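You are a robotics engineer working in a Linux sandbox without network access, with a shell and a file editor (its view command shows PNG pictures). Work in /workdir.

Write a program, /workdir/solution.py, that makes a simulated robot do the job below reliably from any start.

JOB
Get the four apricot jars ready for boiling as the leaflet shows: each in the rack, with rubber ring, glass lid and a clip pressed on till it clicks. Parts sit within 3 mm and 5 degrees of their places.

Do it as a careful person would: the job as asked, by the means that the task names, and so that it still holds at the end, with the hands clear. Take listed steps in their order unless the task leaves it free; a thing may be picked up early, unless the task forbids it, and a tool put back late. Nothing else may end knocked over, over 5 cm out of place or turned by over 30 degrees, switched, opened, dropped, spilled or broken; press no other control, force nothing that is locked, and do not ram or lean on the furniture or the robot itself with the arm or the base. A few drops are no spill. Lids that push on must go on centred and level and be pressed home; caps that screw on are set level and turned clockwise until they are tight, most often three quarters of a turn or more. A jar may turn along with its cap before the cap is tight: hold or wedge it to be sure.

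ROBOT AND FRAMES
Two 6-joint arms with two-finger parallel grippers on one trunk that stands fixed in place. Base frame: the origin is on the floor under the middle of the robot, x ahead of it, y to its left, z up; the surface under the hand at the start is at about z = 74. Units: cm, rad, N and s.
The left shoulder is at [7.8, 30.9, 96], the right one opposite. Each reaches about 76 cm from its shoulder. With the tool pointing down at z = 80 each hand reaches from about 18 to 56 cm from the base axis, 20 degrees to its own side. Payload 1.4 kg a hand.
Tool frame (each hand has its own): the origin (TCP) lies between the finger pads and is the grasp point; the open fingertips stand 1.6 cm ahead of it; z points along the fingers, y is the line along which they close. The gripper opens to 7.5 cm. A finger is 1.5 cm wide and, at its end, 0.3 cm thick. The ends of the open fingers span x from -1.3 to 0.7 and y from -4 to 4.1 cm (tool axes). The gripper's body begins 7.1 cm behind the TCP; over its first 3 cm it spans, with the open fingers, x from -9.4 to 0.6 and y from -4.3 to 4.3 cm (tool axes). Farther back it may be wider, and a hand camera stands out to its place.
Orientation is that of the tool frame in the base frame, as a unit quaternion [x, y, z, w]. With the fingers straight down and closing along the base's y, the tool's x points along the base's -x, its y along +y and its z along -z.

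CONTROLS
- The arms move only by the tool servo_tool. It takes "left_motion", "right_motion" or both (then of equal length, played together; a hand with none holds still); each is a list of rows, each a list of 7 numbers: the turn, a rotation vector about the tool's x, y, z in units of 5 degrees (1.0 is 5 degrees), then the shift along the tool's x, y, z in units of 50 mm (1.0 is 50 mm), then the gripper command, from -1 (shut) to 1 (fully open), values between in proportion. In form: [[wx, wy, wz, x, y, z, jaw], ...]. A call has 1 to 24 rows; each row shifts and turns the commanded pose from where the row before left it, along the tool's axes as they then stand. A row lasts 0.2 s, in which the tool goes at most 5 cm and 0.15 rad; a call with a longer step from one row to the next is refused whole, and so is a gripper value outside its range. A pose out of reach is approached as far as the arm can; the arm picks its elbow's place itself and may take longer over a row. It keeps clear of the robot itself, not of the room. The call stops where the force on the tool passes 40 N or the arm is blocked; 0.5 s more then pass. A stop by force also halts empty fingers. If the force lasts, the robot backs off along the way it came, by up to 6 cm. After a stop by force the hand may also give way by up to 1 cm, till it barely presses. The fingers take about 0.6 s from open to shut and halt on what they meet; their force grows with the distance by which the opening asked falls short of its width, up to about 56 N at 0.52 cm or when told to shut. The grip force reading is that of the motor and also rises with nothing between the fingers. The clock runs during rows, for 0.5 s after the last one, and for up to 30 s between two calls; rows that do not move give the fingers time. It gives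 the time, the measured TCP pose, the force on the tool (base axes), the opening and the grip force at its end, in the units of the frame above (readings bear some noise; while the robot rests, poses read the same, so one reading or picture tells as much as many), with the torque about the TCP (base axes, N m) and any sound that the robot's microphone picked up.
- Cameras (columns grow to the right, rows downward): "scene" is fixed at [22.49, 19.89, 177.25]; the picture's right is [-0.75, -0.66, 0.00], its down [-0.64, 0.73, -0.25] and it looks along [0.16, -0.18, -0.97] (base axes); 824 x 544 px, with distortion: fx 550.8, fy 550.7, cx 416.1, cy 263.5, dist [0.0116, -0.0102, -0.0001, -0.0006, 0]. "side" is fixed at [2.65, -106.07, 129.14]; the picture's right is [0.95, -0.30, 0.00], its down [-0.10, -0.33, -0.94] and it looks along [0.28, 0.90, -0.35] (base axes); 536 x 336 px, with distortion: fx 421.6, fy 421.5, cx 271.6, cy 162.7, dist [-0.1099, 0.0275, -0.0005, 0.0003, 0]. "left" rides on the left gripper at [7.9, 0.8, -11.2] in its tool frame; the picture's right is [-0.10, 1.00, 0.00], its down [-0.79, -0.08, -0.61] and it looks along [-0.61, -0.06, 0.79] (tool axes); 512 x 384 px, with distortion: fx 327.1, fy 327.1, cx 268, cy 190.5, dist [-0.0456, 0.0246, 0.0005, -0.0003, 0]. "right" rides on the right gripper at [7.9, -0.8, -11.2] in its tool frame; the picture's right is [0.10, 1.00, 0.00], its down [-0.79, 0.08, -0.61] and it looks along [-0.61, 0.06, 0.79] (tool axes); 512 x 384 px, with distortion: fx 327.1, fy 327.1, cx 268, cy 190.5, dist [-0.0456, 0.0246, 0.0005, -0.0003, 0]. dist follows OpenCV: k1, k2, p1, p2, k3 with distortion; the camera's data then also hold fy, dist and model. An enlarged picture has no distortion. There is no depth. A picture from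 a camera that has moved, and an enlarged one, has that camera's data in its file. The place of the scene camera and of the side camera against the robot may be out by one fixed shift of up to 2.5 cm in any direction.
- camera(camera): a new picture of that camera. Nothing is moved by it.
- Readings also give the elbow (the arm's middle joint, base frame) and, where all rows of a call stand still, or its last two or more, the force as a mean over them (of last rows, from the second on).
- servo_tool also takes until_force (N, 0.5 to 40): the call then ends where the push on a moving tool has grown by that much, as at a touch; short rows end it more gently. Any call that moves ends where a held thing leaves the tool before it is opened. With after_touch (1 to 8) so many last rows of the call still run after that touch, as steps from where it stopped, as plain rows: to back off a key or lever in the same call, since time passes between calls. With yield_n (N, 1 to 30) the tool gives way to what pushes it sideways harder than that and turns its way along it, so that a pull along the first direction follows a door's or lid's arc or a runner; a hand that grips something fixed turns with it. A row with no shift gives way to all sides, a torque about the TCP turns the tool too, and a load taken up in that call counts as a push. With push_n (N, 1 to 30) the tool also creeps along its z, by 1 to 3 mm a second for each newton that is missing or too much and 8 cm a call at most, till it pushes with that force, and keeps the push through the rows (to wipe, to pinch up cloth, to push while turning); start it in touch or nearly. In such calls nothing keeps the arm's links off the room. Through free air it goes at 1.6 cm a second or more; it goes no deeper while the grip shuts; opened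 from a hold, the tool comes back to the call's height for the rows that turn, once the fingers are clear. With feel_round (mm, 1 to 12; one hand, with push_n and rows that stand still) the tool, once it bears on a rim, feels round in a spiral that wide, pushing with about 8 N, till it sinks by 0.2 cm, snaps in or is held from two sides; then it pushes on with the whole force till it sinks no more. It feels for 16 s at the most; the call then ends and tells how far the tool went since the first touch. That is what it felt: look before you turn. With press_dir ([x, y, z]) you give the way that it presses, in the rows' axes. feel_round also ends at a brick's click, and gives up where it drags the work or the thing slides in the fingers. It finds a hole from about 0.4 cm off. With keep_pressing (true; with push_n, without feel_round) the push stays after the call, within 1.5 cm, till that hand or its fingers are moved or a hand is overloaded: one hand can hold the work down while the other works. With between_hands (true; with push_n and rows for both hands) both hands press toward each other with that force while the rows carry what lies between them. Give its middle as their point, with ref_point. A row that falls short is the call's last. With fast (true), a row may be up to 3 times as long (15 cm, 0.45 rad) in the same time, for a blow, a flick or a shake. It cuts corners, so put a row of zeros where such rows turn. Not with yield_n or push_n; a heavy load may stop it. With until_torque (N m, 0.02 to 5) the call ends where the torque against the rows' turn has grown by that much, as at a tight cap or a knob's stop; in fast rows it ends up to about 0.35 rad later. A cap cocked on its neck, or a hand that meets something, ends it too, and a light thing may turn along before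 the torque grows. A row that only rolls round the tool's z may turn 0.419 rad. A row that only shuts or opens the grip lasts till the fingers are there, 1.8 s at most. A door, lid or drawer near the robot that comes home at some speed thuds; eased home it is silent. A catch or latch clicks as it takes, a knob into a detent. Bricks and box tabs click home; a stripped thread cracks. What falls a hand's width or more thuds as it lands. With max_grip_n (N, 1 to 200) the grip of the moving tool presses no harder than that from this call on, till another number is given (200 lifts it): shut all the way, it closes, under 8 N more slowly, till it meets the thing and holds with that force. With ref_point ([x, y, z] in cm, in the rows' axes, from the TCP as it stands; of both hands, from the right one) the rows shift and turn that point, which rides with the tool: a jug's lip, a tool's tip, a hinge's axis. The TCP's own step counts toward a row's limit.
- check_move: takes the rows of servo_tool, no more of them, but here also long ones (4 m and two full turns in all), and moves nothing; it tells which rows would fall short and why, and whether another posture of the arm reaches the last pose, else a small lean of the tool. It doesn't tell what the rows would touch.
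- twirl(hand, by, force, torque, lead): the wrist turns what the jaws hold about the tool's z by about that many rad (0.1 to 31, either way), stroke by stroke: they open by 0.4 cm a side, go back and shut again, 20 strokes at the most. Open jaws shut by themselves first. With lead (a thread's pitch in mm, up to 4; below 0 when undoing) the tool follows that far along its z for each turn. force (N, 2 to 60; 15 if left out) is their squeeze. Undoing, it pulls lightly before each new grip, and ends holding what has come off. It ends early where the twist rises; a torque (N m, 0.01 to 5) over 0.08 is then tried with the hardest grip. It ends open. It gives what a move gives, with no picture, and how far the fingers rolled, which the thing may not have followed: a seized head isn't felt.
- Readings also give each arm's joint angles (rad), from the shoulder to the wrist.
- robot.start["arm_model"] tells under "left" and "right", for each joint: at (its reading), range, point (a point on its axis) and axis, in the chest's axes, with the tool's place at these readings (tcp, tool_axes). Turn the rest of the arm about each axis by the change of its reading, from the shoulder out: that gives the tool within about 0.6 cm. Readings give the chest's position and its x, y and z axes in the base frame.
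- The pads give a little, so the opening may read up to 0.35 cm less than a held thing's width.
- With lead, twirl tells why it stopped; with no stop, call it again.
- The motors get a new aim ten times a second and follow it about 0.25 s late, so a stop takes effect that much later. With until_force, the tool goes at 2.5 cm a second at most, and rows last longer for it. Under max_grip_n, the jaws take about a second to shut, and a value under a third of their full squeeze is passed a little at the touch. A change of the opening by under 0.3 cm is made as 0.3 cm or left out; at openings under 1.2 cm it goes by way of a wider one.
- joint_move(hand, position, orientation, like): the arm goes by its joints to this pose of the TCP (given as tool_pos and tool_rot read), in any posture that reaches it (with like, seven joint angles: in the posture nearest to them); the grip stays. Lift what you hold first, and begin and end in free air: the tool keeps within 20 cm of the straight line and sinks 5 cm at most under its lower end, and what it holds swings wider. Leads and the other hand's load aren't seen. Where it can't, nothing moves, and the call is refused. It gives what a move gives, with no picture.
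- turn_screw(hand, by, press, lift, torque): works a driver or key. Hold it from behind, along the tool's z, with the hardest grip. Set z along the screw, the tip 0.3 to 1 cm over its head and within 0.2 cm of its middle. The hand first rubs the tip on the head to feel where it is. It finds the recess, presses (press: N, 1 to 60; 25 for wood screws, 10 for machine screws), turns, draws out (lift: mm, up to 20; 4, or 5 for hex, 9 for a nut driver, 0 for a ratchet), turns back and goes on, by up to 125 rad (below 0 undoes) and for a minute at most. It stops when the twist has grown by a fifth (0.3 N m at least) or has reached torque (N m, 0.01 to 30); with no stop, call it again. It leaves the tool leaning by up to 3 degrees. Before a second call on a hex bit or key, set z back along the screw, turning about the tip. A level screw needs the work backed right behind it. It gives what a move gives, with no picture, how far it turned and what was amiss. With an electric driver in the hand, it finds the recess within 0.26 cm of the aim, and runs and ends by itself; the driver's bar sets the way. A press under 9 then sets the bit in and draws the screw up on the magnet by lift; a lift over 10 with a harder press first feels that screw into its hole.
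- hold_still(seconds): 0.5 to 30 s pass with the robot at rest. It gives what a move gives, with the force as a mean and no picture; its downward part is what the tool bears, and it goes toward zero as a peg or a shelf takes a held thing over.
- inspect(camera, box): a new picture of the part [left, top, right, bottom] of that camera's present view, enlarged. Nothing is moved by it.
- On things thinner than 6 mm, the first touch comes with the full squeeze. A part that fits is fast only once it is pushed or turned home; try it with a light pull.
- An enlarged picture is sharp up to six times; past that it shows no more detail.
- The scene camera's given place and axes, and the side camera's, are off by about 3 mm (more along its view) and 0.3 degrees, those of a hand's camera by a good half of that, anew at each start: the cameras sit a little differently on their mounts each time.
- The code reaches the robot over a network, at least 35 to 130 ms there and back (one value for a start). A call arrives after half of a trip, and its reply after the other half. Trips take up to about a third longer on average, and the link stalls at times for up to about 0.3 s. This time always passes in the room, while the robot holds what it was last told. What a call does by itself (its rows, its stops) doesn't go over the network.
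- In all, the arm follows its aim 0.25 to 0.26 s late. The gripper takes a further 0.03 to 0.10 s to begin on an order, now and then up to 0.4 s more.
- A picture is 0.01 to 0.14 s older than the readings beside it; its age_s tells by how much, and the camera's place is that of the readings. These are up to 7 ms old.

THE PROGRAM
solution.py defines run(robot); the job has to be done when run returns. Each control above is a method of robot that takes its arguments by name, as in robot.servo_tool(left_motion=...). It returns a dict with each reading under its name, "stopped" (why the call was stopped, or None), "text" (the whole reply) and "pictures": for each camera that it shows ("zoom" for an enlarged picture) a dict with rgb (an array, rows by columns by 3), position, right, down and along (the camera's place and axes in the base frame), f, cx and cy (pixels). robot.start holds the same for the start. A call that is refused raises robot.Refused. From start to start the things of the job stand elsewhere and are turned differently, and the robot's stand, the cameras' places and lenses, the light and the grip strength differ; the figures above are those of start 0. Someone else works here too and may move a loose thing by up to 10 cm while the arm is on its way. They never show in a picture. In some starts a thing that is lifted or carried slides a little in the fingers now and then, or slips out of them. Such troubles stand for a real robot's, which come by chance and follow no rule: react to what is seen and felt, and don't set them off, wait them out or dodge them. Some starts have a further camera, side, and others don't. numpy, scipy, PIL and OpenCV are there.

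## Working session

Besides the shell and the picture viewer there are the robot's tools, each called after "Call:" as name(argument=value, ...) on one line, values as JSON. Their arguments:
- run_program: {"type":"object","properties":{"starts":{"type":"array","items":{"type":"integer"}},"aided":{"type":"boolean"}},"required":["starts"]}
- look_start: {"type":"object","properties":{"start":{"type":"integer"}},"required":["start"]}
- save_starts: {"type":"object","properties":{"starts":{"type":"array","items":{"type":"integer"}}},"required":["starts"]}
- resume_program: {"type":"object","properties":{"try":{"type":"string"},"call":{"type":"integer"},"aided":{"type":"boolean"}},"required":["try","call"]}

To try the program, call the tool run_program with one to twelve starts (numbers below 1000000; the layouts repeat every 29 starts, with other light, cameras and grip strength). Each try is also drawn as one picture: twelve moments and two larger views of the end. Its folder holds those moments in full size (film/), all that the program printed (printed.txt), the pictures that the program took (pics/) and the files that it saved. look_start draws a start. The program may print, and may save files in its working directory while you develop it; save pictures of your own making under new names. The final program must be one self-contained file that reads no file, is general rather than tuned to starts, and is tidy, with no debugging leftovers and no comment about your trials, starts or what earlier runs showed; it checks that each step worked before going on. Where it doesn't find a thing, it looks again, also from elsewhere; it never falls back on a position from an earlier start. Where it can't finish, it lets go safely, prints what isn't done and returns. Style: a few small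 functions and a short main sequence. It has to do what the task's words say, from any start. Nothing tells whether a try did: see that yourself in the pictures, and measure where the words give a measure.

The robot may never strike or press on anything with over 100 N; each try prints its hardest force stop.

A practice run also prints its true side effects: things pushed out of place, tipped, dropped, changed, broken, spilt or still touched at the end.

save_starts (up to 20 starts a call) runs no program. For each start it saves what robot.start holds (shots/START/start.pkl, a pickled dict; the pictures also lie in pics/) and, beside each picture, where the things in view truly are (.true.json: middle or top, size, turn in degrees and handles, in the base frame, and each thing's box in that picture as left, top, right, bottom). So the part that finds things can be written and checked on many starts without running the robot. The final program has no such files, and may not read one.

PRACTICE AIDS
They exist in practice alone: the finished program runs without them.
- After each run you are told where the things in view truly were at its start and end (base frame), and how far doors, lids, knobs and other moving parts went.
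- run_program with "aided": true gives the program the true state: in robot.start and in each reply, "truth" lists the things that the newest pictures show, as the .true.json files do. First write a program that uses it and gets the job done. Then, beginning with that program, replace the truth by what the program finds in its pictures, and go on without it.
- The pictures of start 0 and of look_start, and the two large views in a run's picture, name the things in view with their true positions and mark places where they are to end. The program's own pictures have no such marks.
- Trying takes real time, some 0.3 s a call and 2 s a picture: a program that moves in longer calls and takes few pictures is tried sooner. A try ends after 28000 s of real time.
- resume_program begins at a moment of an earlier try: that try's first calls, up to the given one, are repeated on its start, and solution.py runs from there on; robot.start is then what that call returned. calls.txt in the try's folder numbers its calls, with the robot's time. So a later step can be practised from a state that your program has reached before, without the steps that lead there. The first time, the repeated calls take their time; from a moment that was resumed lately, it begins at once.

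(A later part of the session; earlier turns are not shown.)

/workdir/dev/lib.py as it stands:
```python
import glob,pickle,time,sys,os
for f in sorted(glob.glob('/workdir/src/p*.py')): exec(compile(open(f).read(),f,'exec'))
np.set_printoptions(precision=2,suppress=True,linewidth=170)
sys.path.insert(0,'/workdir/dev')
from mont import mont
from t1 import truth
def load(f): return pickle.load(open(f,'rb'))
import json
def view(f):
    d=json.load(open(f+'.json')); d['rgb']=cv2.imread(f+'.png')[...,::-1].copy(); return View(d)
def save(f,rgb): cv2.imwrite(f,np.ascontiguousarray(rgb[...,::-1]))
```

```bash
cd /workdir; cat src/p6_survey.py src/p7_plan.py
```

```text
# ---------------------------------------------------------------- the survey of the table

KINDS = ("jar", "ring", "lid", "clip")
SURE = 0.25
LIKELY = {"jar": 0.33, "ring": 0.3, "lid": 0.27, "clip": 0.23}
LOOSELY = [0.1, 0.1, 0.1, 0.4, 0.4, 0.15]
MAP_MIDDLE, MAP_HALF, MAP_DENSITY = np.array([49.0, 7.0]), np.array([33.0, 57.0]), 6
FOOTPRINT = {"jar": (0, 2.4), "ring": (2.3, 2.9), "lid": (0, 2.8), "clip": (0, 3.0)}
MID_HEIGHT = {"jar": MAT + 4.2, "ring": MAT + 1.15, "lid": MAT + 0.5, "clip": MAT + 0.5}


def table_map(view, z):
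    return view.plan(shift((*MAP_MIDDLE, z)), MAP_HALF, MAP_DENSITY)


def to_cells(points):
    return np.int32((np.reshape(points, (-1, 3))[:, :2] - MAP_MIDDLE + MAP_HALF) * MAP_DENSITY)


def from_cell(cell, z):
    return np.r_[np.array(cell) / MAP_DENSITY + MAP_MIDDLE - MAP_HALF, z]


def disc(radius):
    return cv2.getStructuringElement(cv2.MORPH_ELLIPSE, (2 * int(radius * MAP_DENSITY) + 1,) * 2)


def blank(image, points, radius):
    for cell in to_cells(points).tolist():
        cv2.circle(image, cell, int(radius * MAP_DENSITY), 0, -1)
    return image


def white_of(view, rack):
    """The colour cast of a camera, read off the steel rack."""
    plate = view.plan(rack, 8, 4).reshape(-1, 3).astype(float)
    logs = np.log(plate[(plate.max(1) > 40) & (plate.max(1) < 245)] + 8)
    return np.median(logs - logs.mean(1, keepdims=True), 0) if len(logs) else np.zeros(3)


def find_mats(view):
    """Frames and half sizes of the blue mats."""
    blue = np.uint8(tint(table_map(view, MAT), "mat", view.white) > 0.5)
    for step, radius in ((cv2.MORPH_OPEN, 0.4), (cv2.MORPH_CLOSE, 3.0)):
        blue = cv2.morphologyEx(blue, step, disc(radius))
    boxes = [cv2.minAreaRect(patch) for patch in cv2.findContours(blue, cv2.RETR_EXTERNAL, cv2.CHAIN_APPROX_SIMPLE)[0]
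             if cv2.contourArea(patch) > 150 * MAP_DENSITY ** 2]
    return [(pose(rot(Z * angle * DEG), from_cell(middle, MAT)), np.array(size) / MAP_DENSITY / 2) for middle, size, angle in boxes]


def find_leaflet(view, rack):
    """Points on the leaflet, which leans back from the nearest long straight edge beyond the rack."""
    half, density, lines = np.array([11.0, 42.0]), 4, []
    for yaw in np.arange(-16, 17) * DEG:
        frame = pose(rot(Z * yaw), (rack[0, 3] + 22, rack[1, 3], TABLE))
        grey = np.log(np.float32(view.plan(frame, half, density)).mean(2) + 8)
        step = cv2.dilate(np.abs(cv2.blur(cv2.Sobel(grey, cv2.CV_32F, 1, 0), (1, 5))), np.ones((1, 2)))
        cover = cv2.blur(ramp(step, 0.1, 0.25), (1, 40 * density), borderType=cv2.BORDER_CONSTANT)
        _, score, _, place = cv2.minMaxLoc(cover - np.float32(0.015 * np.arange(cover.shape[1]) / density))
        lines.append((score, frame @ shift(np.r_[np.array(place) / density - half, 0])))
    foot = max(lines, key=lambda line: line[0])[1]
    return apply(foot, [(0.45 * z, y, z) for z in np.arange(0, 30, 1.8) for y in np.arange(-22, 23, 1.8)])


def table_top(rgb, white):
    """Which cells of a map show the pale table or something on it."""
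    logs = np.log(cv2.GaussianBlur(np.float32(rgb), (0, 0), 1) + 8)
    change = logs - np.median(logs[logs.mean(2) >= np.median(logs[rgb.any(2)].mean(1))], 0)
    top = np.uint8((change.mean(2) > -0.55) & (np.ptp(change, axis=2) < 0.22) | (tint(rgb, "mat", white) > 0.5))
    top = np.pad(top, 40)
    for step, radius in ((cv2.MORPH_OPEN, 0.8), (cv2.MORPH_CLOSE, 5.0), (cv2.MORPH_ERODE, 0.6)):
        top = cv2.morphologyEx(top, step, disc(radius))
    return top[40:-40, 40:-40]


def hints(view, kind):
    """How much each cell of the map speaks for that kind of thing: its colour, or for a clip its corners."""
    rgb = table_map(view, MID_HEIGHT[kind])
    if kind != "clip":
        return np.float32(tint(rgb, kind, view.white) * table_top(rgb, view.white))
    grey = cv2.GaussianBlur(np.log(np.float32(rgb).mean(2) + 20), (0, 0), 0.7)
    return np.clip(np.sqrt(np.abs(cv2.cornerMinEigenVal(grey, 7))), 0, 0.06) * table_top(rgb, view.white)


def likeliest(view, kind, hint, known, doubted):
    """The place that looks most like that kind of thing, apart from where known points show and doubted places."""
    eye, z = view.T[:3, 3], MID_HEIGHT[kind]
    known = known[known[:, 2] < eye[2] - 5]
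    blank(hint, eye + (known - eye) * (z - eye[2]) / (known[:, 2:] - eye[2]), 1.3)
    reach = np.hypot(*np.mgrid[-20:21, -20:21]) / MAP_DENSITY
    evidence = cv2.filter2D(hint, -1, np.float32((reach >= FOOTPRINT[kind][0]) & (reach <= FOOTPRINT[kind][1])))
    return from_cell(cv2.minMaxLoc(blank(evidence, doubted, 2.5))[3], z)


class SceneCamera:
    """The fixed camera. The room's frame is its own, set to the height at which the rack stands."""

    def __init__(self, robot):
        self.robot, self.lift, self.white, self.wide = robot, 0.0, np.zeros(3), None

    def look(self, points=None):
        """A picture, enlarged on the given points."""
        if points is None:
            view = self.wide = View(self.robot.camera(camera="scene")["pictures"]["scene"])
        else:
            view = View(self.robot.inspect(camera="scene", box=self.wide.box(points))["pictures"]["zoom"])
        view.T, view.white = shift(Z * self.lift) @ view.given, self.white
        return view


class Room:
    """What is known of the table and the things on it."""

    def __init__(self, robot):
        self.scene, self.left, self.right = SceneCamera(robot), Arm(robot, "left"), Arm(robot, "right")
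        self.rack, self.things, self.mats, self.leaflet = None, [], [], np.zeros((0, 3))
        self.mirages, self.touched, self.unease = [], set(), 0.0

    def floor(self, points):
        """Height of whatever lies flat under the points."""
        heights = np.full(np.shape(points)[:-1], TABLE)
        for frame, half in self.mats:
            heights[(np.abs((points - frame[:3, 3]) @ frame[:3, :2]) < half).all(-1)] = MAT
        heights[norm((points - self.rack[:3, 3])[..., :2], axis=-1) < 11.3] = PLATE
        return heights

    def obstacles(self, *but):
        return np.concatenate([TRUNK + self.left.error[17:20], self.leaflet, apply(self.rack, RACK_SHAPE)]
                              + [thing.points for thing in self.things if thing not in but])

    def stack(self, holder):
        return [thing for thing in self.things if thing.holder == holder]

    def due(self, holder):
        """The kind of thing that comes next in a holder; None when it is complete."""
        return (*KINDS, None)[len(self.stack(holder))]

    def beneath(self, point):
        """The seated things right under a point."""
        return [thing for thing in self.things if thing.holder is not None and norm((thing.middle - point)[:2]) < 4.5]

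    def loose(self, kind):
        return [thing for thing in self.things if thing.kind == kind and thing.holder is None]

    def missing(self, kind):
        return len(HOLDERS) - sum(thing.kind == kind for thing in self.things)

    def seat(self, kind, holder):
        """Where that kind of thing belongs in a holder: on the axis of the jar, if that is there."""
        T, stack = self.rack @ shift(HOLDERS[holder] + Z * SEAT[kind]), self.stack(holder)
        return pose(T[:3, :3], np.r_[stack[0].T[:2, 3], T[2, 3]]) if stack else T

    def find_rack(self):
        wide = self.scene.look()
        for middle in (rough_rack(wide), None if self.rack is None else self.rack[:3, 3]):
            rack = None if middle is None else fit_rack(self.scene.look(middle + CUBE * [13, 13, 1]), middle)
            if rack is not None:
                break
        else:
            raise Trouble("the rack is not in sight")
        if self.rack is None:
            self.scene.lift, self.scene.white = PLATE - rack[2, 3], white_of(wide, rack)
            self.rack = shift(Z * self.scene.lift) @ rack
            self.scene.look()
            return
        rack = pose(rack[:3, :3], wide.at_height(wide.project(rack[:3, 3]), PLATE)[0])
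        rack = rack if rack[:3, 0] @ self.rack[:3, 0] > 0 else rack @ turn(Z * np.pi)
        for thing in self.things:
            thing.T = rack @ inv(self.rack) @ thing.T
        self.rack = rack

    def identify(self, camera, kinds, spot):
        """Note the thing of one of these kinds that rests about there; tells whether the camera shows a new one."""
        view = camera.look(spot + Z * 2.5 + CUBE * [6.5, 6.5, 2.5])
        thing = max((search(view, kind, [resting(kind, R, spot + Z * (kind == "ring")) for R in rests(kind)], 2.5, LOOSELY)
                     for kind in kinds), key=lambda thing: thing.score)
        if thing.score < LIKELY[thing.kind] or any(clash(thing, other) for other in self.things + self.mirages):
            return False
        self.things.append(thing)
        return True

    def find(self, camera, wide, kinds, tries):
        """Look closely at the likeliest places in a whole picture, till all things of these kinds are known."""
        hint, doubted = hints(wide, kinds[-1]), []
        hands = [apply(arm.T, HAND_SHAPE) for arm in (self.left, self.right)]
        plate = [apply(self.rack, 1.1 * DISC)] * ("clip" in kinds)
        while any(map(self.missing, kinds)) and len(doubted) < tries:
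            place = likeliest(wide, kinds[-1], hint, np.concatenate([self.obstacles()] + hands + plate), doubted)
            if not self.identify(camera, list(filter(self.missing, kinds)), np.r_[place[:2], self.floor(place)]):
                doubted.append(place)

    def survey(self):
        """Find the rack, the mats, the leaflet and the loose things anew. The arms have to be parked."""
        self.things = [thing for thing in self.things if thing.holder is not None]
        self.find_rack()
        self.mats, self.leaflet = find_mats(self.scene.wide), find_leaflet(self.scene.wide, self.rack)
        for holder in range(len(HOLDERS)):
            kind = self.due(holder)
            if kind and holder in self.touched:
                self.identify(self.scene, [kind], self.seat(kind, holder)[:3, 3] + Z * (SHAPE[kind][:, 2].min() - (kind == "ring")))
        for kinds, tries in ((["ring"], 3), (["jar"], 3), (["lid"], 3), (KINDS, 6)):
            self.find(self.scene, self.scene.wide, kinds, tries)


# ---------------------------------------------------------------- choosing grips and ways

# A grip: the tool's pose in the thing's frame, the point between the pads that counts, the opening
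# for the approach, the squeeze, and the openings at which the thing is held properly.
Grip = collections.namedtuple("Grip", "T pad opening force widths")
Move = collections.namedtuple("Move", "rating arm thing grip goals goal")
HOVER = 6.0
YAWS = np.arange(0, 360, 15) * DEG
LEANS = np.arange(0.05, 0.86, 0.1)
PARK = {"left": aim(1.3, 0.35, (15, 62, 100)), "right": aim(-1.1, 0.35, (21, -60, 100))}
FINGER_LOWS = np.r_[FINGER, [(-7, 0, -6)]]


def grip_at(frame, pad, opening, force, widths):
    return Grip(frame @ shift(-np.array(pad, float)), np.array(pad, float), opening, force, widths)


def lying(thing):
    return 45 * DEG < thing.tilt < 135 * DEG


def clip_by_legs(frame):
    return grip_at(frame, (0, 0, 0.75), OPEN, 45, (6.0, 6.9))


def grips(room, thing, handover=False):
    """Groups of grips; those of one group leave the same choice of poses for setting the thing down."""
    kind = thing.kind
    if kind == "jar":
        leans = np.outer([1, -1], [0.6, 0.75, 0.9, 1.05, 1.57, 1.9, 2.2]).ravel() if lying(thing) else LEANS
        height = 4.4 if lying(thing) else 6.6
        return [[grip_at(aim(yaw, lean, Z * height), (0, 0, 0), OPEN, 40, (5.1, 6.0)) for yaw in YAWS] for lean in leans]
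    if kind == "lid":
        return [[grip_at(aim(yaw, lean), (0.2, 0, 1.2), OPEN, 20, (5.3, 6.0)) for yaw in YAWS] for lean in LEANS]
    if kind == "ring":
        mat = min(room.mats, key=lambda mat: norm(mat[0][:3, 3] - thing.middle))[0] if room.mats else np.eye(4)
        yaws = heading(mat[:3, 0] @ thing.T[:3, :3]) + np.add.outer(np.arange(4) * 90, [0, -12, 12]).ravel() * DEG
        return [[grip_at(aim(yaw, lean) @ shift(Y * side * 2.67), (0.1, 0, 1.2), 1.1, 15, (0.2, 0.8)) for yaw in yaws]
                for lean in LEANS[1:] for side in (1, -1)]
    if not lying(thing):
        upward = pose(rot(X * np.pi * (thing.T[2, 2] < 0)), -Z * 0.9)
        return [[clip_by_legs(upward @ aim(yaw, lean))] for yaw in (np.pi / 2, -np.pi / 2) for lean in np.arange(-0.55, 0.8, 0.15)]
    return [[grip_at(turn(-X * np.pi / 2) @ aim(yaw, 0, Z * 0.3) @ turn(X * roll) @ turn(-Y * lean), (0.05, 0, 1.0), 2.3, 25, (0.05, 1.1))]
            for yaw in ((np.pi,) if handover else (np.pi, 0)) for lean in LEANS[:-1] for roll in (0, 0.2, -0.2, 0.4, -0.4)]


def astride(grip):
    """For a ring: the tool's pose with the open fingers on either side of it, nearer the one opposite the grip."""
    return grip.T @ shift(Y * inv(grip.T)[1, 3] * (1 - 0.5 / 2.67))


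def ease(room, arm, T, opening, obstacles):
    """How comfortably the hand stands at T; minus infinity if it cannot."""
    u = arm.solve(T, 0.05)
    if u is None:
        return -np.inf
    tips = apply(T, np.concatenate([(FINGER_LOWS + Y * opening / 2) * [1, side, 1] for side in (1, -1)]))
    fingers, body = clearance(T, opening, obstacles)
    height = (tips[:, 2] - room.floor(tips)).min()
    if fingers < 0.25 or body < 0.8 or height < -0.55:
        return -np.inf
    margin = np.minimum(u - LOWEST, HIGHEST - u).min()
    return (1.5 * min(fingers, 1.2) + 0.5 * min(body, 3) + 2 * min(height, 0.1) + 4 * min(margin, 0.35)
            - 0.3 * abs(u[4]) - 0.2 * abs(u[5]) + room.unease * RANDOM.standard_normal())


def best(options, rate):
    """The highest rating and the option that has it."""
    return max(((rate(option), option) for option in options), key=lambda rated: rated[0], default=(-np.inf, None))


def best_goal(room, arm, thing, held, opening, goals):
    """The best of the goals for a thing whose pose in the tool's frame is held."""
    obstacles = room.obstacles(thing, *room.beneath(goals[0][:3, 3]))
    return best(goals, lambda goal: ease(room, arm, goal @ inv(held), opening, obstacles))


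def plan_move(room, arm, thing, goals):
    """The best way for one arm to take a thing to one of the goals (None: to the other hand)."""
    obstacles, moves = room.obstacles(thing, *room.beneath(thing.middle)), []

    def rate(grip):
        rating = ease(room, arm, thing.T @ grip.T, grip.opening, obstacles) - 1.5 * abs(np.arcsin(-grip.T[2, 0]) - 0.35) * (thing.kind != "clip")
        if thing.kind == "clip" and lying(thing):
            rating -= 4 * abs(grip.T[2, 2]) + abs(grip.T[1, 0] + 0.25)
        return min(rating, ease(room, arm, thing.T @ astride(grip), OPEN, obstacles)) if thing.kind == "ring" else rating

    for group in grips(room, thing, handover=goals is None):
        rating, grip = best(group, rate)
        if rating > -np.inf:
            end, goal = (0, None) if goals is None else best_goal(room, arm, thing, inv(grip.T), grip.opening, goals)
            moves.append(Move(rating + end, arm, thing, grip, goals, goal))
    rating, move = best(moves, lambda move: move.rating)
    return move if rating > -np.inf else None


def turned(T, kind):
    """The poses that are as good as T for that kind of thing."""
    return [T @ turn(Z * yaw) for yaw in ((0, np.pi) if kind == "clip" else YAWS)]


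def plan_direct(room, thing, holder):
    """The move that ends in the holder, for a clip on its side by way of both hands."""
    if thing.kind == "clip" and lying(thing):
        return plan_move(room, room.right, thing, None)
    return plan_move(room, room.left, thing, turned(room.seat(thing.kind, holder), thing.kind))


def free_spots(room, thing, near):
    """Flat, empty places between the mats' outer edges, the nearest first."""
    corners = [apply(frame, CUBE * np.r_[half, 0]) for frame, half in room.mats] + [apply(room.rack, circle(11, 0))]
    hull, taken = cv2.convexHull(np.float32(np.concatenate(corners)[:, :2])), cKDTree(room.obstacles(thing)[:, :2])
    radius, spots = 5.0 if thing.kind == "jar" else 4.0, []
    for spot in sorted(np.mgrid[20:66:1.5, -40:56:1.5, 0:1].reshape(3, -1).T, key=lambda spot: norm(spot[:2] - near)):
        if (cv2.pointPolygonTest(hull, spot[:2].tolist(), True) > 2 and taken.query(spot[:2])[0] > radius + 1.5
                and all(norm(spot - other) > 5 for other in spots)):
            heights = room.floor(spot + circle(radius, 0, 16))
            if np.ptp(heights) == 0 and heights[0] != PLATE:
                spots.append(spot)
                yield spot + Z * heights[0]


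def stagings(room, thing, spot):
    """Sets of resting poses at a spot from which the thing is easier to take, the most useful first."""
    if thing.kind != "clip":
        yield turned(resting(thing.kind, np.eye(3), spot), thing.kind)
        if thing.kind == "jar" and lying(thing):
            ahead = heading(spot - room.left.base)
            yield [resting("jar", rot(Z * (ahead + way)) @ rot(X * np.pi / 2) @ rot(Z * yaw), spot) for way in (0, np.pi) for yaw in YAWS]
        return
    ahead = heading(spot - room.right.base)
    for rolls, yaws in [((90,), (0, 180, 15, -15, 165, -165))] if lying(thing) else [((roll, -roll), range(0, 360, 30)) for roll in (80, 68, 58)]:
        yield [resting("clip", rot(Z * (ahead + (yaw + 90) * DEG)) @ rot(X * roll * DEG), spot) for roll in rolls for yaw in yaws]


def settled(kind, T):
    """How a thing comes to rest when let go at T: a clip that leans far enough falls on its side."""
    if kind != "clip" or not lying(Thing(kind, T)):
        return T
    back = unit(T[:3, 2] * [1, 1, 0])
    return resting(kind, np.c_[np.cross(Z, back), Z, back], np.r_[Thing(kind, T).middle[:2], Thing(kind, T).points[:, 2].min()])


def plan_detour(room, thing, holder):
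    """A move to a free spot, if possible to one from which the thing can go straight to the holder."""
    arms = (room.left, room.right)[::1 if thing.kind in ("jar", "ring") else -1]
    near = {"jar": (42, 30), "ring": (42, 30), "lid": (37, 0), "clip": (38, -22)}[thing.kind]
    moves, start = [], thing.T
    for arm, spot in itertools.product(arms, list(itertools.islice(free_spots(room, thing, near), 5))):
        move = next(filter(None, (plan_move(room, arm, thing, goals) for goals in stagings(room, thing, spot))), None)
        if move:
            thing.T = settled(thing.kind, move.goal)
            onward, thing.T = plan_direct(room, thing, holder), start
            if onward:
                return move
            moves.append(move)
    return moves[0] if moves else None


def plan(room, kind, holder):
    """The next move towards getting a thing of that kind into the holder."""
    things = room.loose(kind)
    stray = [thing for thing in things if room.beneath(thing.middle) or norm((thing.middle - room.rack[:3, 3])[:2]) < 11]
    for choice in (stray, things):
        move = best(filter(None, (plan_direct(room, thing, holder) for thing in choice)), lambda move: move.rating)[1]
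        move = move or next(filter(None, (plan_detour(room, thing, holder) for thing in choice)), None)
        if move:
            return move
    raise Trouble("no %s can be taken" % kind)


def plan_handover(room, holder):
    """The giver's pose and the taker's grip for passing on the clip that the right hand holds by its strip."""
    giver, taker, clip = room.right, room.left, room.right.load
    seats, obstacles = turned(room.seat("clip", holder), "clip"), room.obstacles()
    rating, grip = best([clip_by_legs(aim(np.pi / 2, lean, -Z * 0.9)) for lean in LEANS],
                        lambda grip: best_goal(room, taker, clip, inv(grip.T), OPEN, seats)[0] + 1.5 * grip.T[2, 0])
    poses = [aim(yaw * DEG, lean, (x, y, z)) @ turn(-X * roll * DEG) for x in (33, 39) for y in (-14, -6) for z in (92, 97)
             for yaw in range(-30, 61, 15) for lean in (0, 0.3) for roll in (35, 50, 65)]
    ease_of_both, T = best(poses, lambda T: min(ease(room, giver, T, 1, obstacles), ease(room, taker, T @ clip.T @ grip.T, OPEN, obstacles),
                                                ease(room, taker, T @ clip.T @ grip.T @ shift(-Z * 7), OPEN, obstacles)))
    if rating + ease_of_both == -np.inf:
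        raise Trouble("the clip cannot be handed over")
    return T, grip


def raised(arm, T, height):
    """A pose within reach at that height, above T or a little nearer to the shoulder."""
    inward = unit((arm.base - T[:3, 3]) * [1, 1, 0])
    for back, tip in ((0, 0), (3, 0), (0, 0.2), (6, 0), (0, 0.4), (10, 0), (15, 0), (6, 0.4)):
        via = pose(rot(np.cross(Z, inward) * tip) @ T[:3, :3], T[:3, 3] + Z * (height - T[2, 3]) + inward * back)
        if arm.solve(via, 0.03) is not None:
            return [via]
    return []


def leeway(arm, T, obstacles):
    """Least distance from the hand at T and its load to the obstacles (a tree of points)."""
    load = obstacles.query(apply(T, arm.load.points), distance_upper_bound=4)[0].min() if arm.load else np.inf
    return min(*clearance(T, arm.width, obstacles.data), load)


def travel(room, arm, goal):
    """Go to a pose by a way that keeps the hand and its load clear of everything."""
    if arm.unsure:
        arm.resync()
    other = room.right if arm is room.left else room.left
    obstacles, ways = cKDTree(np.r_[room.obstacles(), apply(other.T, HAND_SHAPE)]), []
    for height in (0, 86, 91, 96, 101, 106):
        vias = [via for T in (arm.T, goal) if T[2, 3] < height - 1 for via in raised(arm, T, height)]
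        if vias or not height:
            path = arm.path(vias + [goal])
            gaps = np.array([leeway(arm, arm.model(u, arm.slack, arm.error), obstacles)
                             for a, b in zip([arm.u] + path, path) for u in ((a + b) / 2, b)])
            ways.append(((np.maximum(3 - gaps, 0) ** 3).sum() + 0.1 * len(path), gaps, path))
            if gaps.min() >= 3:
                break
    _, gaps, path = min(ways, key=lambda way: way[0])
    if gaps.min() < min(0.6, gaps[0], gaps[-1]) - 0.3:
        raise Trouble("the %s hand has no clear way" % arm.side)
    if arm.follow(path) or norm(arm.miss(goal)) > 3:
        raise Trouble("the %s hand was held up on its way" % arm.side)
```

```bash
cd /workdir; cat src/p8_skills.py src/p9_main.py; cat dev/harness.py; cat dev/lg.sh dev/ed.py
```

```text
# ---------------------------------------------------------------- getting to know the arms

def park(room, arm):
    if norm(arm.miss(PARK[arm.side])) > 6:
        travel(room, arm, PARK[arm.side])


def find_fingers(arm):
    """Correct the camera's mount by where the open fingers show in its picture."""
    tips = search(arm.look(apply(arm.T, CUBE * [1, 4.8, 2])), "fingers", [arm.T], 0.8, [0.003] * 3 + [0.4] * 3)
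    if tips.score > 0.45:
        arm.mount = inv(tips.T) @ arm.T @ arm.mount


def outlooks(room, arm):
    """Roomy poses from which the hand's camera sees the rack, with their joint angles."""
    middle, obstacles, found = room.rack[:3, 3], room.obstacles(), []
    for yaw, back, z, lean in itertools.product(YAWS, (0, 7, 14, 22, 30), (88, 95), (0.1, 0.35, 0.6)):
        T = aim(yaw, lean, middle * [1, 1, 0] + rot(Z * yaw) @ [-back, 0, z])
        u, view = arm.solve(T, 0.2), View(arm.wide.picture, T @ arm.mount)
        if u is not None and view.inside(view.project(middle), 70) and min(clearance(T, OPEN, obstacles)) > 5:
            found.append((u, T))
    return found


def sight_rack(room, arm, trust, zoom=True):
    """The hand camera's true pose and its weight, judged by the rack's holes; None if too few show."""
    view = arm.look(apply(room.rack, circle(12, 0)) if zoom else None)
    match = match_holes(view, room.rack, trust)
    if match is None or len(match[0]) < 12:
        return None
    arm.white = white_of(view, room.rack) if not arm.sightings else arm.white
    return camera_from_holes(view, room.rack, *match)


def calibrate(room, arm, count):
    """Learn the arm's errors from looks at the rack out of postures that differ as much as they can."""
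    find_fingers(arm)
    options, visited = outlooks(room, arm), []
    while options and len(arm.sightings) < count and len(visited) < count + 4:
        if arm.sightings:
            u, T = max(options, key=lambda option: min(norm((option[0] - other) * [1.5, 1.5, 1.5, 1, 1, 0.6]) for other in visited))
        else:
            u, T = min(options, key=lambda option: norm(option[1][:3, 3] - room.rack[:3, 3] - Z * 30) + 5 * abs(option[0][5]))
        options = [option for option in options if norm(option[0] - u) > 0.2]
        visited.append(u)
        with contextlib.suppress(Trouble):
            travel(room, arm, T)
            sighting = sight_rack(room, arm, 1.0 if arm.sightings else 0.2, zoom=bool(arm.sightings))
            if sighting:
                arm.learn(*sighting)
    park(room, arm)


def look_around(room, kind):
    """Search with the hands' cameras for what the fixed camera does not show."""
    sides = [(room.left, 34), (room.right, -20)][::1 if kind in ("jar", "ring") else -1]
    for arm, y in sides:
        for yaw in (0, 0.9, -0.9):
            if room.missing(kind):
                travel(room, arm, aim(yaw, 0.15, (31, y, 95)))
                room.find(arm, arm.look(), [kind], 2)
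        park(room, arm)


# ---------------------------------------------------------------- taking and setting down

LYING = {"jar": [np.eye(3), rot(Y * np.pi / 2), rot(X * np.pi / 2)], "ring": [np.eye(3)], "lid": [np.eye(3)], "clip": [rot(X * roll * DEG) for roll in (0, 65, 90, -65, -90, 180)]}
DROP = {"jar": -0.2, "ring": 1.25, "lid": 0.1, "clip": 0.1}
IN_VIEW = {"jar": 0.75, "ring": 1.0, "lid": 1.0, "clip": 1.0}
GATE = {"jar": 3.6, "ring": 1.5, "lid": 1.8, "clip": 3.0}


def close_up(arm, kind, T):
    return arm.look(Thing(kind, T).middle + CUBE * [4.3, 4.3, 4.5 if kind == "jar" else 2])


def locate(arm, kind, T, within=1.5, others=()):
    """The thing expected at T as the hand's camera sees it from here, or None."""
    view = close_up(arm, kind, T)
    thing = search(view, kind, [T], within, [0.08] * 3 + [0.4] * 3)
    if thing.score < 0.45 and len(others):
        thing = max(thing, search(view, kind, [T, *others], within, [0.1] * 3 + [0.5] * 3), key=lambda thing: thing.score)
    return thing if thing.score > SURE else None


def vantage(room, arm, hover, points, share):
    """The nearest pose behind a hover from which the hand's camera sees that share of the points."""
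    ahead, obstacles = unit((hover @ arm.mount)[:3, 2] * [1, 1, 0]), cKDTree(room.obstacles())

    def rate(T):
        view, way = View(arm.wide.picture, T @ arm.mount), norm(T - hover)
        free = way == 0 or arm.solve(T, 0.03) is not None and leeway(arm, T, obstacles) > 1.2
        return min(view.inside(view.project(points), 8).mean(), share) - 0.015 * way - (not free)

    return best([shift(Z * up - ahead * back) @ hover for back in range(0, 21, 2) for up in (0, 4)], rate)[1]


def lower(arm, T, point, gate):
    """Straight down from a hover till the point of the hand is where T has it, lined up at the gate's height."""
    if norm(arm.miss(T, point)[:2]) > 0.6:
        arm.go(arm.above(T, point, max(gate + 1.5, -arm.miss(T, point)[2])))
    above = arm.above(T, point, gate)
    stopped = arm.stroke(above, point)
    arm.trim(above, point)
    stopped = stopped or arm.stroke(T, point, speed=0.7)
    if not stopped and arm.miss(T, point)[2] < -0.15:
        stopped = arm.stroke(T, point)
    if stopped or arm.miss(T, point)[2] < -0.6:
        raise Trouble("the %s hand met something on its way down" % arm.side)
    arm.trim(T, point)


def rise(arm, height, point=(0, 0, 0)):
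    arm.stroke(shift(Z * height) @ arm.T, point, speed=1.5)


def sits(thing, seat, play):
    """Whether a thing is level and down in its seat, and no farther than play from its middle."""
    off = thing.middle - Thing(thing.kind, seat).middle
    return norm(off[:2]) < play and abs(off[2]) < 0.45 and thing.tilt < 4.5 * DEG


def approach(room, arm, thing, T, pad):
    """Hover over a thing with the hand at T in its frame; tells whether it lies as was thought."""
    travel(room, arm, vantage(room, arm, arm.above(thing.T @ T, pad, HOVER), thing.points, IN_VIEW[thing.kind]))
    spot = np.r_[thing.middle[:2], thing.points[:, 2].min()]
    others = [Thing(thing.kind, resting(thing.kind, R, spot)) for R in rests(thing.kind)]
    seen = locate(arm, thing.kind, thing.T, 2.5, [other.T for other in others if thing.kind == "clip" or lying(other) == lying(thing)])
    if seen is None or any(clash(seen, other) for other in room.things if other is not thing):
        room.mirages = room.mirages + [thing] if thing.score < 0.3 else room.mirages
        raise Trouble("a %s is not where it was seen" % thing.kind)
    change, thing.T, thing.score = inv(thing.T) @ seen.T, seen.T, seen.score
    for holder in room.touched:
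        if room.due(holder) == thing.kind != "clip" and sits(thing, room.seat(thing.kind, holder), 0.7):
            thing.T, thing.holder = room.seat(thing.kind, holder), holder
            return False
    return norm(change[:3, 3]) < 2 and norm(rotvec(change)) < 14 * DEG


def open_gap(arm, ring, grip):
    """Push a ring against its peg, so that a finger fits in on the other side."""
    lower(arm, ring.T @ astride(grip), grip.pad, 2.0)
    arm.jaws(5.8, rows=2)
    arm.jaws(6.6)
    rise(arm, 3.0, grip.pad)
    arm.jaws(grip.opening)
    arm.go(arm.above(ring.T @ grip.T, grip.pad, 4.5))
    arm.stroke(arm.above(ring.T @ grip.T, grip.pad, 2.5), grip.pad)
    seen = locate(arm, "ring", ring.T)
    if seen is None:
        raise Trouble("a ring is not where it was seen")
    ring.T = seen.T


def take_hold(room, arm, thing, grip):
    """Shut the fingers on a thing; from here on it is the arm's load."""
    arm.jaws(0, grip.force)
    if not grip.widths[0] < arm.width < grip.widths[1]:
        arm.jaws(grip.opening, rows=2)
        raise Trouble("the fingers missed a %s" % thing.kind)
    held = inv(arm.T) @ thing.T
    if thing.kind == "clip":
        across = held[:3, np.abs(held[1, :3]).argmax()]
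        held = shift(grip.pad) @ turn(np.cross(across, Y) * np.sign(across[1])) @ shift(-grip.pad) @ held
    arm.source = thing.T
    arm.load, arm.grip = Thing(thing.kind, shift(-Y * apply(held @ grip.T, grip.pad)[1]) @ held), grip
    room.things = [other for other in room.things if other is not thing]


def pick(room, arm, thing, grip):
    """Lift a thing; False if it lay otherwise than was thought, so that the move has to be planned again."""
    arm.jaws(OPEN if thing.kind == "ring" else grip.opening)
    if not approach(room, arm, thing, astride(grip) if thing.kind == "ring" else grip.T, grip.pad):
        return False
    if thing.kind == "ring":
        open_gap(arm, thing, grip)
    lower(arm, thing.T @ grip.T, grip.pad, 1.5 if thing.kind == "ring" else 2.5)
    take_hold(room, arm, thing, grip)
    rise(arm, 4.0, grip.pad)
    return True


def check_load(arm):
    """See how the load sits in the fingers now."""
    load, T, pad = arm.load, arm.T, shift(arm.grip.pad)
    view = close_up(arm, load.kind, T @ load.T)
    slides = ([np.eye(4)] + [shift(way) for way in (0.6 * X, -0.6 * X, -0.6 * Z, 0.6 * Z, 1.2 * Z)]
              + [pad @ turn(Y * angle) @ inv(pad) for angle in (0.2, -0.2, 0.45, -0.45)])
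    fits = [fit(view, load.kind, T @ slide @ load.T, [0.05, 0.08, 0.05, 0.3, 0.08, 0.3], T[:3, :3]) for slide in slides]
    seen = max(fits, key=lambda thing: thing.score + 0.03 * (thing is fits[0]))
    if seen.score < SURE or arm.width < arm.grip.widths[0]:
        raise Trouble("a %s has slipped in the fingers" % load.kind)
    load.T = inv(T) @ seen.T


def carry(room, arm, goals):
    """Bring the load over the handiest of the goals, and return that one."""
    load = arm.load
    rating, goal = best_goal(room, arm, load, load.T, arm.grip.opening, goals)
    if rating == -np.inf:
        raise Trouble("the %s cannot be set down as it is held" % load.kind)
    travel(room, arm, arm.above(goal @ inv(load.T), load.T[:3, 3], HOVER + (load.kind == "clip")))
    check_load(arm)
    return goal


def release(room, arm):
    """Let go of the load and rise; it is a loose thing again."""
    thing = Thing(arm.load.kind, arm.T @ arm.load.T, 1.0)
    arm.jaws(max(arm.grip.opening, 1.6), rows=2)
    arm.load = None
    room.things.append(thing)
    rise(arm, HOVER - 0.5, arm.grip.pad)
    return thing


def set_down(room, arm, goals):
    goal = carry(room, arm, goals)
    lower(arm, goal @ inv(arm.load.T), arm.load.T[:3, 3], 2.5)
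    thing = release(room, arm)
    thing.T = settled(thing.kind, goal)


def hand_over(room, holder):
    """Pass the clip from the right hand to the left, which takes it across its legs."""
    giver, taker = room.right, room.left
    check_load(giver)
    T, grip = plan_handover(room, holder)
    travel(room, giver, T)
    check_load(giver)
    clip = Thing("clip", giver.T @ giver.load.T)
    taker.jaws(OPEN)
    travel(room, taker, clip.T @ grip.T @ shift(-Z * 7))
    for back, within in ((3.5, 2.5), (0, 1.0)):
        clip = locate(taker, "clip", clip.T, within)
        if clip is None:
            raise Trouble("the left hand does not see the clip that it is to take")
        taker.go(clip.T @ grip.T @ shift(-Z * back), speed=1.5)
    if norm(taker.miss(clip.T @ grip.T, grip.pad)) > 0.15:
        taker.stroke(clip.T @ grip.T, grip.pad)
    take_hold(room, taker, clip, grip)
    giver.jaws(giver.grip.opening, rows=2)
    giver.load = None
    giver.go(giver.T @ shift(-Z * 6), speed=2)
    park(room, giver)


# ---------------------------------------------------------------- putting the jars together



def true_seat(room, arm, kind, holder):
    """The seat's place as the hand's camera shows it: by the rack's holes for a jar, else by the part below."""
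    seat = room.seat(kind, holder)
    if kind == "jar":
        hover = arm.T
        travel(room, arm, vantage(room, arm, hover, apply(room.rack, DISC), 0.6))
        sighting = sight_rack(room, arm, 0.3)
        place = sighting and apply(arm.T @ arm.mount @ inv(sighting[0]), seat[:3, 3])
        travel(room, arm, hover if place is None else shift(place - seat[:3, 3]) @ hover)
    else:
        below = room.stack(holder)[-1].kind
        seen = locate(arm, below, room.seat(below, holder), 1.0)
        top = JAR_TOP * (below == "jar")
        place = seen and apply(seen.T, Z * top) + Z * (SEAT[kind] - SEAT[below] - top)
    if place is None or norm(place - seat[:3, 3]) > 1.0:
        raise Trouble("the seat for a %s is not where it was" % kind)
    return place


def press(arm):
    """Push the held clip straight down, harder and harder, till it is heard to snap on."""
    for force in (12, 18, 24, 30):
        arm.send([arm.command] * 10, push_n=force, press_dir=(-arm.T[2, :3]).tolist())
        if "snap" in arm.reply["text"] or "click" in arm.reply["text"]:
            return True
    return False


def seat_load(room, arm, holder):
    """Bring the load down into its seat, a clip till it snaps on; returns its pose there."""
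    kind = arm.load.kind
    goal = carry(room, arm, turned(room.seat(kind, holder), kind))
    goal = pose(goal[:3, :3], true_seat(room, arm, kind, holder))
    room.touched.add(holder)
    lower(arm, shift(Z * DROP[kind]) @ goal @ inv(arm.load.T), arm.load.T[:3, 3], GATE[kind])
    if kind == "clip" and not press(arm):
        raise Trouble("a clip did not snap on")
    return goal


def install(room, arm, holder):
    """Put the load in its seat and check that it sits there."""
    goal = seat_load(room, arm, holder)
    thing = release(room, arm)
    lookout = vantage(room, arm, arm.T, thing.points, IN_VIEW[thing.kind])
    if norm(arm.miss(lookout)) > 0:
        travel(room, arm, lookout)
    seen = locate(arm, thing.kind, goal)
    if thing.kind != "clip" and not (seen and sits(seen, goal, 0.8 if thing.kind == "jar" else 0.4)):
        raise Trouble("a %s does not sit right" % thing.kind)
    thing.T, thing.holder = room.seat(thing.kind, holder), holder


def advance(room, kind, holder):
    """Make one move towards getting a thing of that kind into the holder."""
    if not room.loose(kind):
        look_around(room, kind)
    move = plan(room, kind, holder)
    park(room, room.right if move.arm is room.left else room.left)
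    if not pick(room, move.arm, move.thing, move.grip):
        return
    if move.goals is None:
        hand_over(room, holder)
    elif norm(move.goal[:3, 3] - room.seat(kind, holder)[:3, 3]) > 1:
        set_down(room, move.arm, move.goals)
        return
    install(room, room.left, holder)


def clear_hands(room):
    """After a trouble: get both hands out of the way and empty."""
    for arm in (room.right, room.left):
        if arm.T[2, 3] < 92:
            arm.jaws(arm.asked)
            rise(arm, 5.0)
        if arm.load and arm.width < arm.grip.widths[0]:
            arm.load = None
        if arm.load:
            with contextlib.suppress(Trouble):
                check_load(arm)
            put_aside(room, arm)
        park(room, arm)


def put_aside(room, arm):
    """Set the load down where it came from if that was a flat place, else on the nearest free spot."""
    load, source = arm.load, Thing(arm.load.kind, arm.source).points
    spots = list(itertools.islice(free_spots(room, load, arm.T[:2, 3]), 12))
    if load.kind != "ring" and source[:, 2].min() < MAT + 0.6:
        spots.insert(0, np.r_[source.mean(0)[:2], room.floor(source).max()])
    lie = [rot(Z * yaw) @ R for yaw in YAWS for R in LYING[load.kind]]
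    for spot in spots:
        rating, goal = best_goal(room, arm, load, load.T, arm.grip.opening, [resting(load.kind, R, spot) for R in lie])
        if rating > -np.inf:
            travel(room, arm, arm.above(goal @ inv(load.T), load.T[:3, 3], 4))
            arm.stroke(goal @ inv(load.T), load.T[:3, 3])
            release(room, arm)
            return
    raise Trouble("there is no place for the %s in the %s hand" % (load.kind, arm.side))


# ---------------------------------------------------------------- the job

def open_steps(room):
    """What is left to do, in the leaflet's order; the far holders come first."""
    holders = np.argsort(-norm(apply(room.rack, HOLDERS) - room.left.base, axis=1))
    return [(kind, holder) for level, kind in enumerate(KINDS) for holder in holders if len(room.stack(holder)) <= level]


def prepare(room):
    for arm in (room.left, room.right):
        arm.resync()
        arm.go(PARK[arm.side])
    room.survey()
    calibrate(room, room.left, 7)
    calibrate(room, room.right, 5)


def run(robot):
    room = Room(robot)
    prepare(room)
    troubled = False
    for _ in range(60):
        if not open_steps(room):
            break
        try:
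            if troubled:
                clear_hands(room)
                room.survey()
                troubled = False
            advance(room, *open_steps(room)[0])
        except Trouble as trouble:
            print(trouble)
            troubled, room.unease = True, min(room.unease + 0.05, 0.3)
    clear_hands(room)
    print("not done: %s" % open_steps(room) if open_steps(room) else "all four jars are ready")
import lib, traceback, copy
from lib import *
G=lib.__dict__
class S: pass
st=S(); st.n=0; st.truth=[]; st.t=0; st.cp=0; st.room=None; st.off=np.zeros(3); st.t0=time.time(); st.pics=True
def log(*a):
    with open('log.txt','a') as f: print('%4d'%st.n,*a,file=f)
class Count:
    def __init__(s,r): s.r=r; s.start=r.start; s.Refused=r.Refused
    def __getattr__(s,k):
        f=getattr(s.r,k)
        def g(**kw):
            out=f(**kw); st.n+=1; st.t=out.get('t',st.t)
            if out.get('truth') and out.get('pictures'): st.truth=out['truth']
            for l in out.get('text','').split('\n'):
                if l.startswith('heard'): log('   SOUND',l)
                elif k=='servo_tool' and l.strip() and not l.startswith(('t:','left_','right_','chest')) and 'stopped in' not in l and 'joints allow' not in l: log('   TEXT',l[:260])
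            if out.get('stopped'): log('   STOP',out['stopped'])
            return out
        return g
def bbc(th): return apply(th.T,{'jar':Z*4.2,'clip':-Z*0.87}.get(th.kind,0*Z))
def true_near(kind,p):
    L=[t for t in st.truth if t['name'].split()[-1]==kind]
    t=min(L,key=lambda t:norm(np.array(t['centre'])+st.off-p),default=None)
    return None if t is None or norm(np.array(t['centre'])+st.off-p)>3 else dict(t,p=np.array(t['centre'])+st.off)
def hook(name,after=None,before=None,owner=None):
    f=getattr(owner,name) if owner else G[name]
    def g(*a,**k):
        if before: before(*a,**k)
        r=f(*a,**k)
        if after: after(r,*a,**k)
        return r
    if owner: setattr(owner,name,g)
    else: G[name]=g
st.hist=[]
def after_search(th,view,kind,*a,**k): st.last=(view,th); st.hist=st.hist[-3:]+[st.last]
hook('search',after_search)
def overlay(tag):
    view,th=st.last; im=np.ascontiguousarray(view.rgb[...,::-1]); p,_=outline(th.kind,apply(inv(th.T),view.T[:3,3]))
    for q in view.project(apply(th.T,p)): cv2.circle(im,tuple(int(c) for c in np.clip(q,-999,2999)*8),7,(0,255,0),-1,cv2.LINE_AA,3)
    os.makedirs('ov',exist_ok=True); cv2.imwrite('ov/%04d_%s.jpg'%(st.n,tag),im)
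def after_locate(r,arm,kind,T,*a,**k):
    th=st.last[1]; t=true_near(kind,bbc(th)); who=sys._getframe(2).f_code.co_name; who=sys._getframe(3).f_code.co_name if who=='g' else who
    log('  see %-10s %-4s s%.2f'%(who,kind,th.score),'d',th.T[:3,3]-T[:3,3],'r%.0f tilt %.1f'%(norm(rotvec(inv(T)@th.T))/DEG,th.tilt/DEG),*(('err',bbc(th)-t['p'],'T',t['tilt']) if t else ()),'' if r else 'NONE')
    overlay(who+'_'+kind); dump(who+'_'+kind,st.last[0],guess=T,found=th.T,tool=arm.T)
hook('locate',after_locate)
st.fits=[]
def after_fit(r,view,*a,**k): st.fits=st.fits[-9:]+[(view,r)]
hook('fit',after_fit)
def dump(tag,view,**k):
    os.makedirs('dump',exist_ok=True); pickle.dump(dict(pic=view.picture,T=view.T,white=view.white,truth=st.truth,off=st.off,**k),open('dump/%04d_%s.pkl'%(st.n,tag),'wb'))
_cl=G['check_load']
def check_load(arm):
    old=arm.load.T.copy()
    try: _cl(arm)
    finally:
        k=max(range(10),key=lambda k:st.fits[k][1].score+0.03*(k==0)); st.last=st.fits[k]; th=st.last[1]; t=true_near(th.kind,bbc(th)); new=inv(arm.T)@th.T
        log('  load %s #%d s%.2f (%.2f) w%.2f'%(th.kind,k,th.score,st.fits[0][1].score,arm.width),'d',apply(new,SHAPE[th.kind].mean(0))-apply(old,SHAPE[th.kind].mean(0)),'r',(rotvec(new@inv(old))/DEG).round(0),'tilt %.1f'%(th.tilt/DEG),*(('err',bbc(th)-t['p'],'T',t['tilt']) if t else ())); overlay('load_'+th.kind); dump('load_'+th.kind,st.last[0],tool=arm.T,old=old,found=th.T)
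G['check_load']=check_load
_tr=G['travel']
def travel(room,arm,goal):
    try: _tr(room,arm,goal)
    except Trouble as e: log('  TRAVEL',e,'goal',goal[:3,3],arm.solve(goal,-0.04),'at',arm.T[:3,3],arm.u); raise
G['travel']=travel
def after_identify(r,room,cam,kinds,spot):
    st.last=max(st.hist[-len(kinds):],key=lambda l:l[1].score); th=st.last[1]; kind=th.kind; t=true_near(kind,bbc(th))
    if not r or th.score<0.3 or (t and (norm(bbc(th)-t['p'])>1.3 or abs(t['tilt']-th.tilt/DEG)>15)): log('  id',kind,r,'s%.2f'%th.score,th.middle,'tilt %.0f'%(th.tilt/DEG),*(('err',bbc(th)-t['p'],t['tilt']) if t else ())); overlay('id_'+kind)
hook('identify',after_identify,owner=Room)
def after_rack(r,room):
    t=[t for t in st.truth if 'rack' in t['name']]
    if t and not st.off.any(): st.off=np.r_[room.rack[:2,3]-t[0]['centre'][:2],0]
    log('rack',room.rack[:3,3],'%.1f'%(heading(room.rack[:3,0])/DEG),st.off)
hook('find_rack',after_rack,owner=Room)
hook('survey',lambda r,room: log('SURVEY',[(k,len(room.loose(k)),room.missing(k)) for k in KINDS]),owner=Room)
def before_learn(arm,C,W): st.inn=((C@inv(arm.mount))[:3,3]-arm.T[:3,3],rotvec(inv(arm.T)@C@inv(arm.mount))/DEG)
hook('learn',lambda r,arm,C,W: log('  cal',arm.side,arm.T[:3,3].round(0),*st.inn,'fit',np.array([norm(arm.misfit(s,arm.error)) for s in arm.sightings]).round(1)),before_learn,owner=Arm)
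hook('find_fingers',lambda r,arm: log('fingers',arm.side,'%.2f'%st.last[1].score,(inv(arm.T)@st.last[1].T)[:3,3]))
def lean_of(T): return 'yaw %.0f lean %.0f'%(heading(T[:3,1])/DEG-90,np.arccos(-T[2,2])/DEG)
hook('plan',lambda m,room,kind,holder: log('PLAN',kind,holder,m.arm.side,m.thing.middle.round(1),'tilt %.0f'%(m.thing.tilt/DEG),lean_of(m.thing.T@m.grip.T),'r%.1f'%m.rating,*(() if m.goal is None else ('to',m.goal[:3,3].round(1),lean_of(m.goal@m.grip.T))),'t %.0f cpu %.0f'%(st.t,time.process_time())))
hook('plan_handover',lambda r,room,holder: log('  handover',r[0][:3,3],lean_of(r[0]),'take lean %.2f'%-r[1].T[2,0]))
hook('lower',lambda r,arm,T,point,gate: log('  lowered miss',arm.miss(T,point),(rotvec(T@inv(arm.T))/DEG).round(1),'F',arm.reply[arm.side+'_contact_force']))
hook('take_hold',lambda r,room,arm,thing,grip: log('  hold',arm.side,arm.width,'miss',arm.miss(thing.T@grip.T,grip.pad)))
hook('true_seat',lambda r,room,arm,kind,holder: log('  seat d',r-room.seat(kind,holder)[:3,3]))
def after_press(r,arm): log('  press',r,arm.reply[arm.side+'_contact_force'],arm.width)
hook('press',after_press)
def after_install(r,room,arm,holder):
    th=room.stack(holder)[-1]; t=true_near(th.kind,bbc(th)); j=true_near('jar',room.seat('jar',holder)[:3,3]+Z*4.2)
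    if t: log('  DONE',th.kind,'true off',t['p']-bbc(th) if th.kind=='jar' or not j else t['p']-j['p'],'tilt',t['tilt'],'yaw',t['yaw'] if th.kind=='clip' else '')
hook('install',after_install)
def checkpoint(room,*a):
    r=room.scene.robot; objs=(room.scene,room.left,room.right)
    for o in objs: o.robot=None
    c=copy.deepcopy(room)
    for o in objs: o.robot=r
    for o in (c.scene,c.left,c.right): o.wide.rgb=o.wide.rgb[...,:0]; o.wide.picture=dict(o.wide.picture,rgb=o.wide.rgb); o.wide.cache={}
    os.makedirs('cp',exist_ok=True); pickle.dump((c,st.off),open('cp/%d.pkl'%st.n,'wb'))
hook('advance',before=checkpoint)
st.troubles=0
def _print(*a):
    log('TROUBLE/PRINT',*a); st.troubles+=1
    if st.troubles>st.most: log('END t %.0f cpu %.0f wall %.0f'%(st.t,time.process_time(),time.time()-st.t0)); raise Enough
class Enough(BaseException): pass
G['print']=_print
def run(robot,resume=None,limit=None,most=3):
    st.most=most
    robot=Count(robot)
    if limit:
        f=G['open_steps']; G['open_steps']=lambda room: [s for s in f(room) if limit(s)]
    if resume:
        room,st.off=load('/workdir/runs/%s/cp/%d.pkl'%resume); st.n=resume[1]
        for o in (room.scene,room.left,room.right): o.robot=robot
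        G['Room']=lambda robot: room; G['prepare']=lambda room: None
    try: G['run'](robot)
    except Enough: pass
    except Exception: log(traceback.format_exc()); raise
    finally: log('END t %.0f cpu %.0f wall %.0f'%(st.t,time.process_time(),time.time()-st.t0))
#!/bin/bash
# lg.sh run start [from-pattern]
f=/workdir/runs/$1_start$2/log.txt
grep -v "^  File\|^    [a-z~^]\|^     " $f | awk -v p="${3:-.}" 'f||$0~p{f=1;print}' | sed 's/\[ */[/g; s/  */ /g; s/ \]/]/g' | cut -c1-200
def sub(f,a,b,n=1):
    f=f if '/' in f else __import__('glob').glob('/workdir/src/%s*.py'%f)[0]
    s=open(f).read(); assert a in s,(f,a); open(f,'w').write(s.replace(a,b,n))
def redo(f,name,new):
    """replace a top-level function (or method if name starts with 4 spaces)"""
    import re
    f=f if '/' in f else __import__('glob').glob('/workdir/src/%s*.py'%f)[0]
    s=open(f).read(); ind=name[:len(name)-len(name.lstrip())]
    a=re.search(r'^%sdef %s\('%(ind,name.strip()),s,re.M).start()
    m=re.search(r'\n\n+(?=%s)'%(r' {0,4}\S' if ind else r'\S'),s[a:])
    b=a+m.start()+1 if m else len(s)
    open(f,'w').write(s[:a]+new.lstrip('\n')+s[b:])
```

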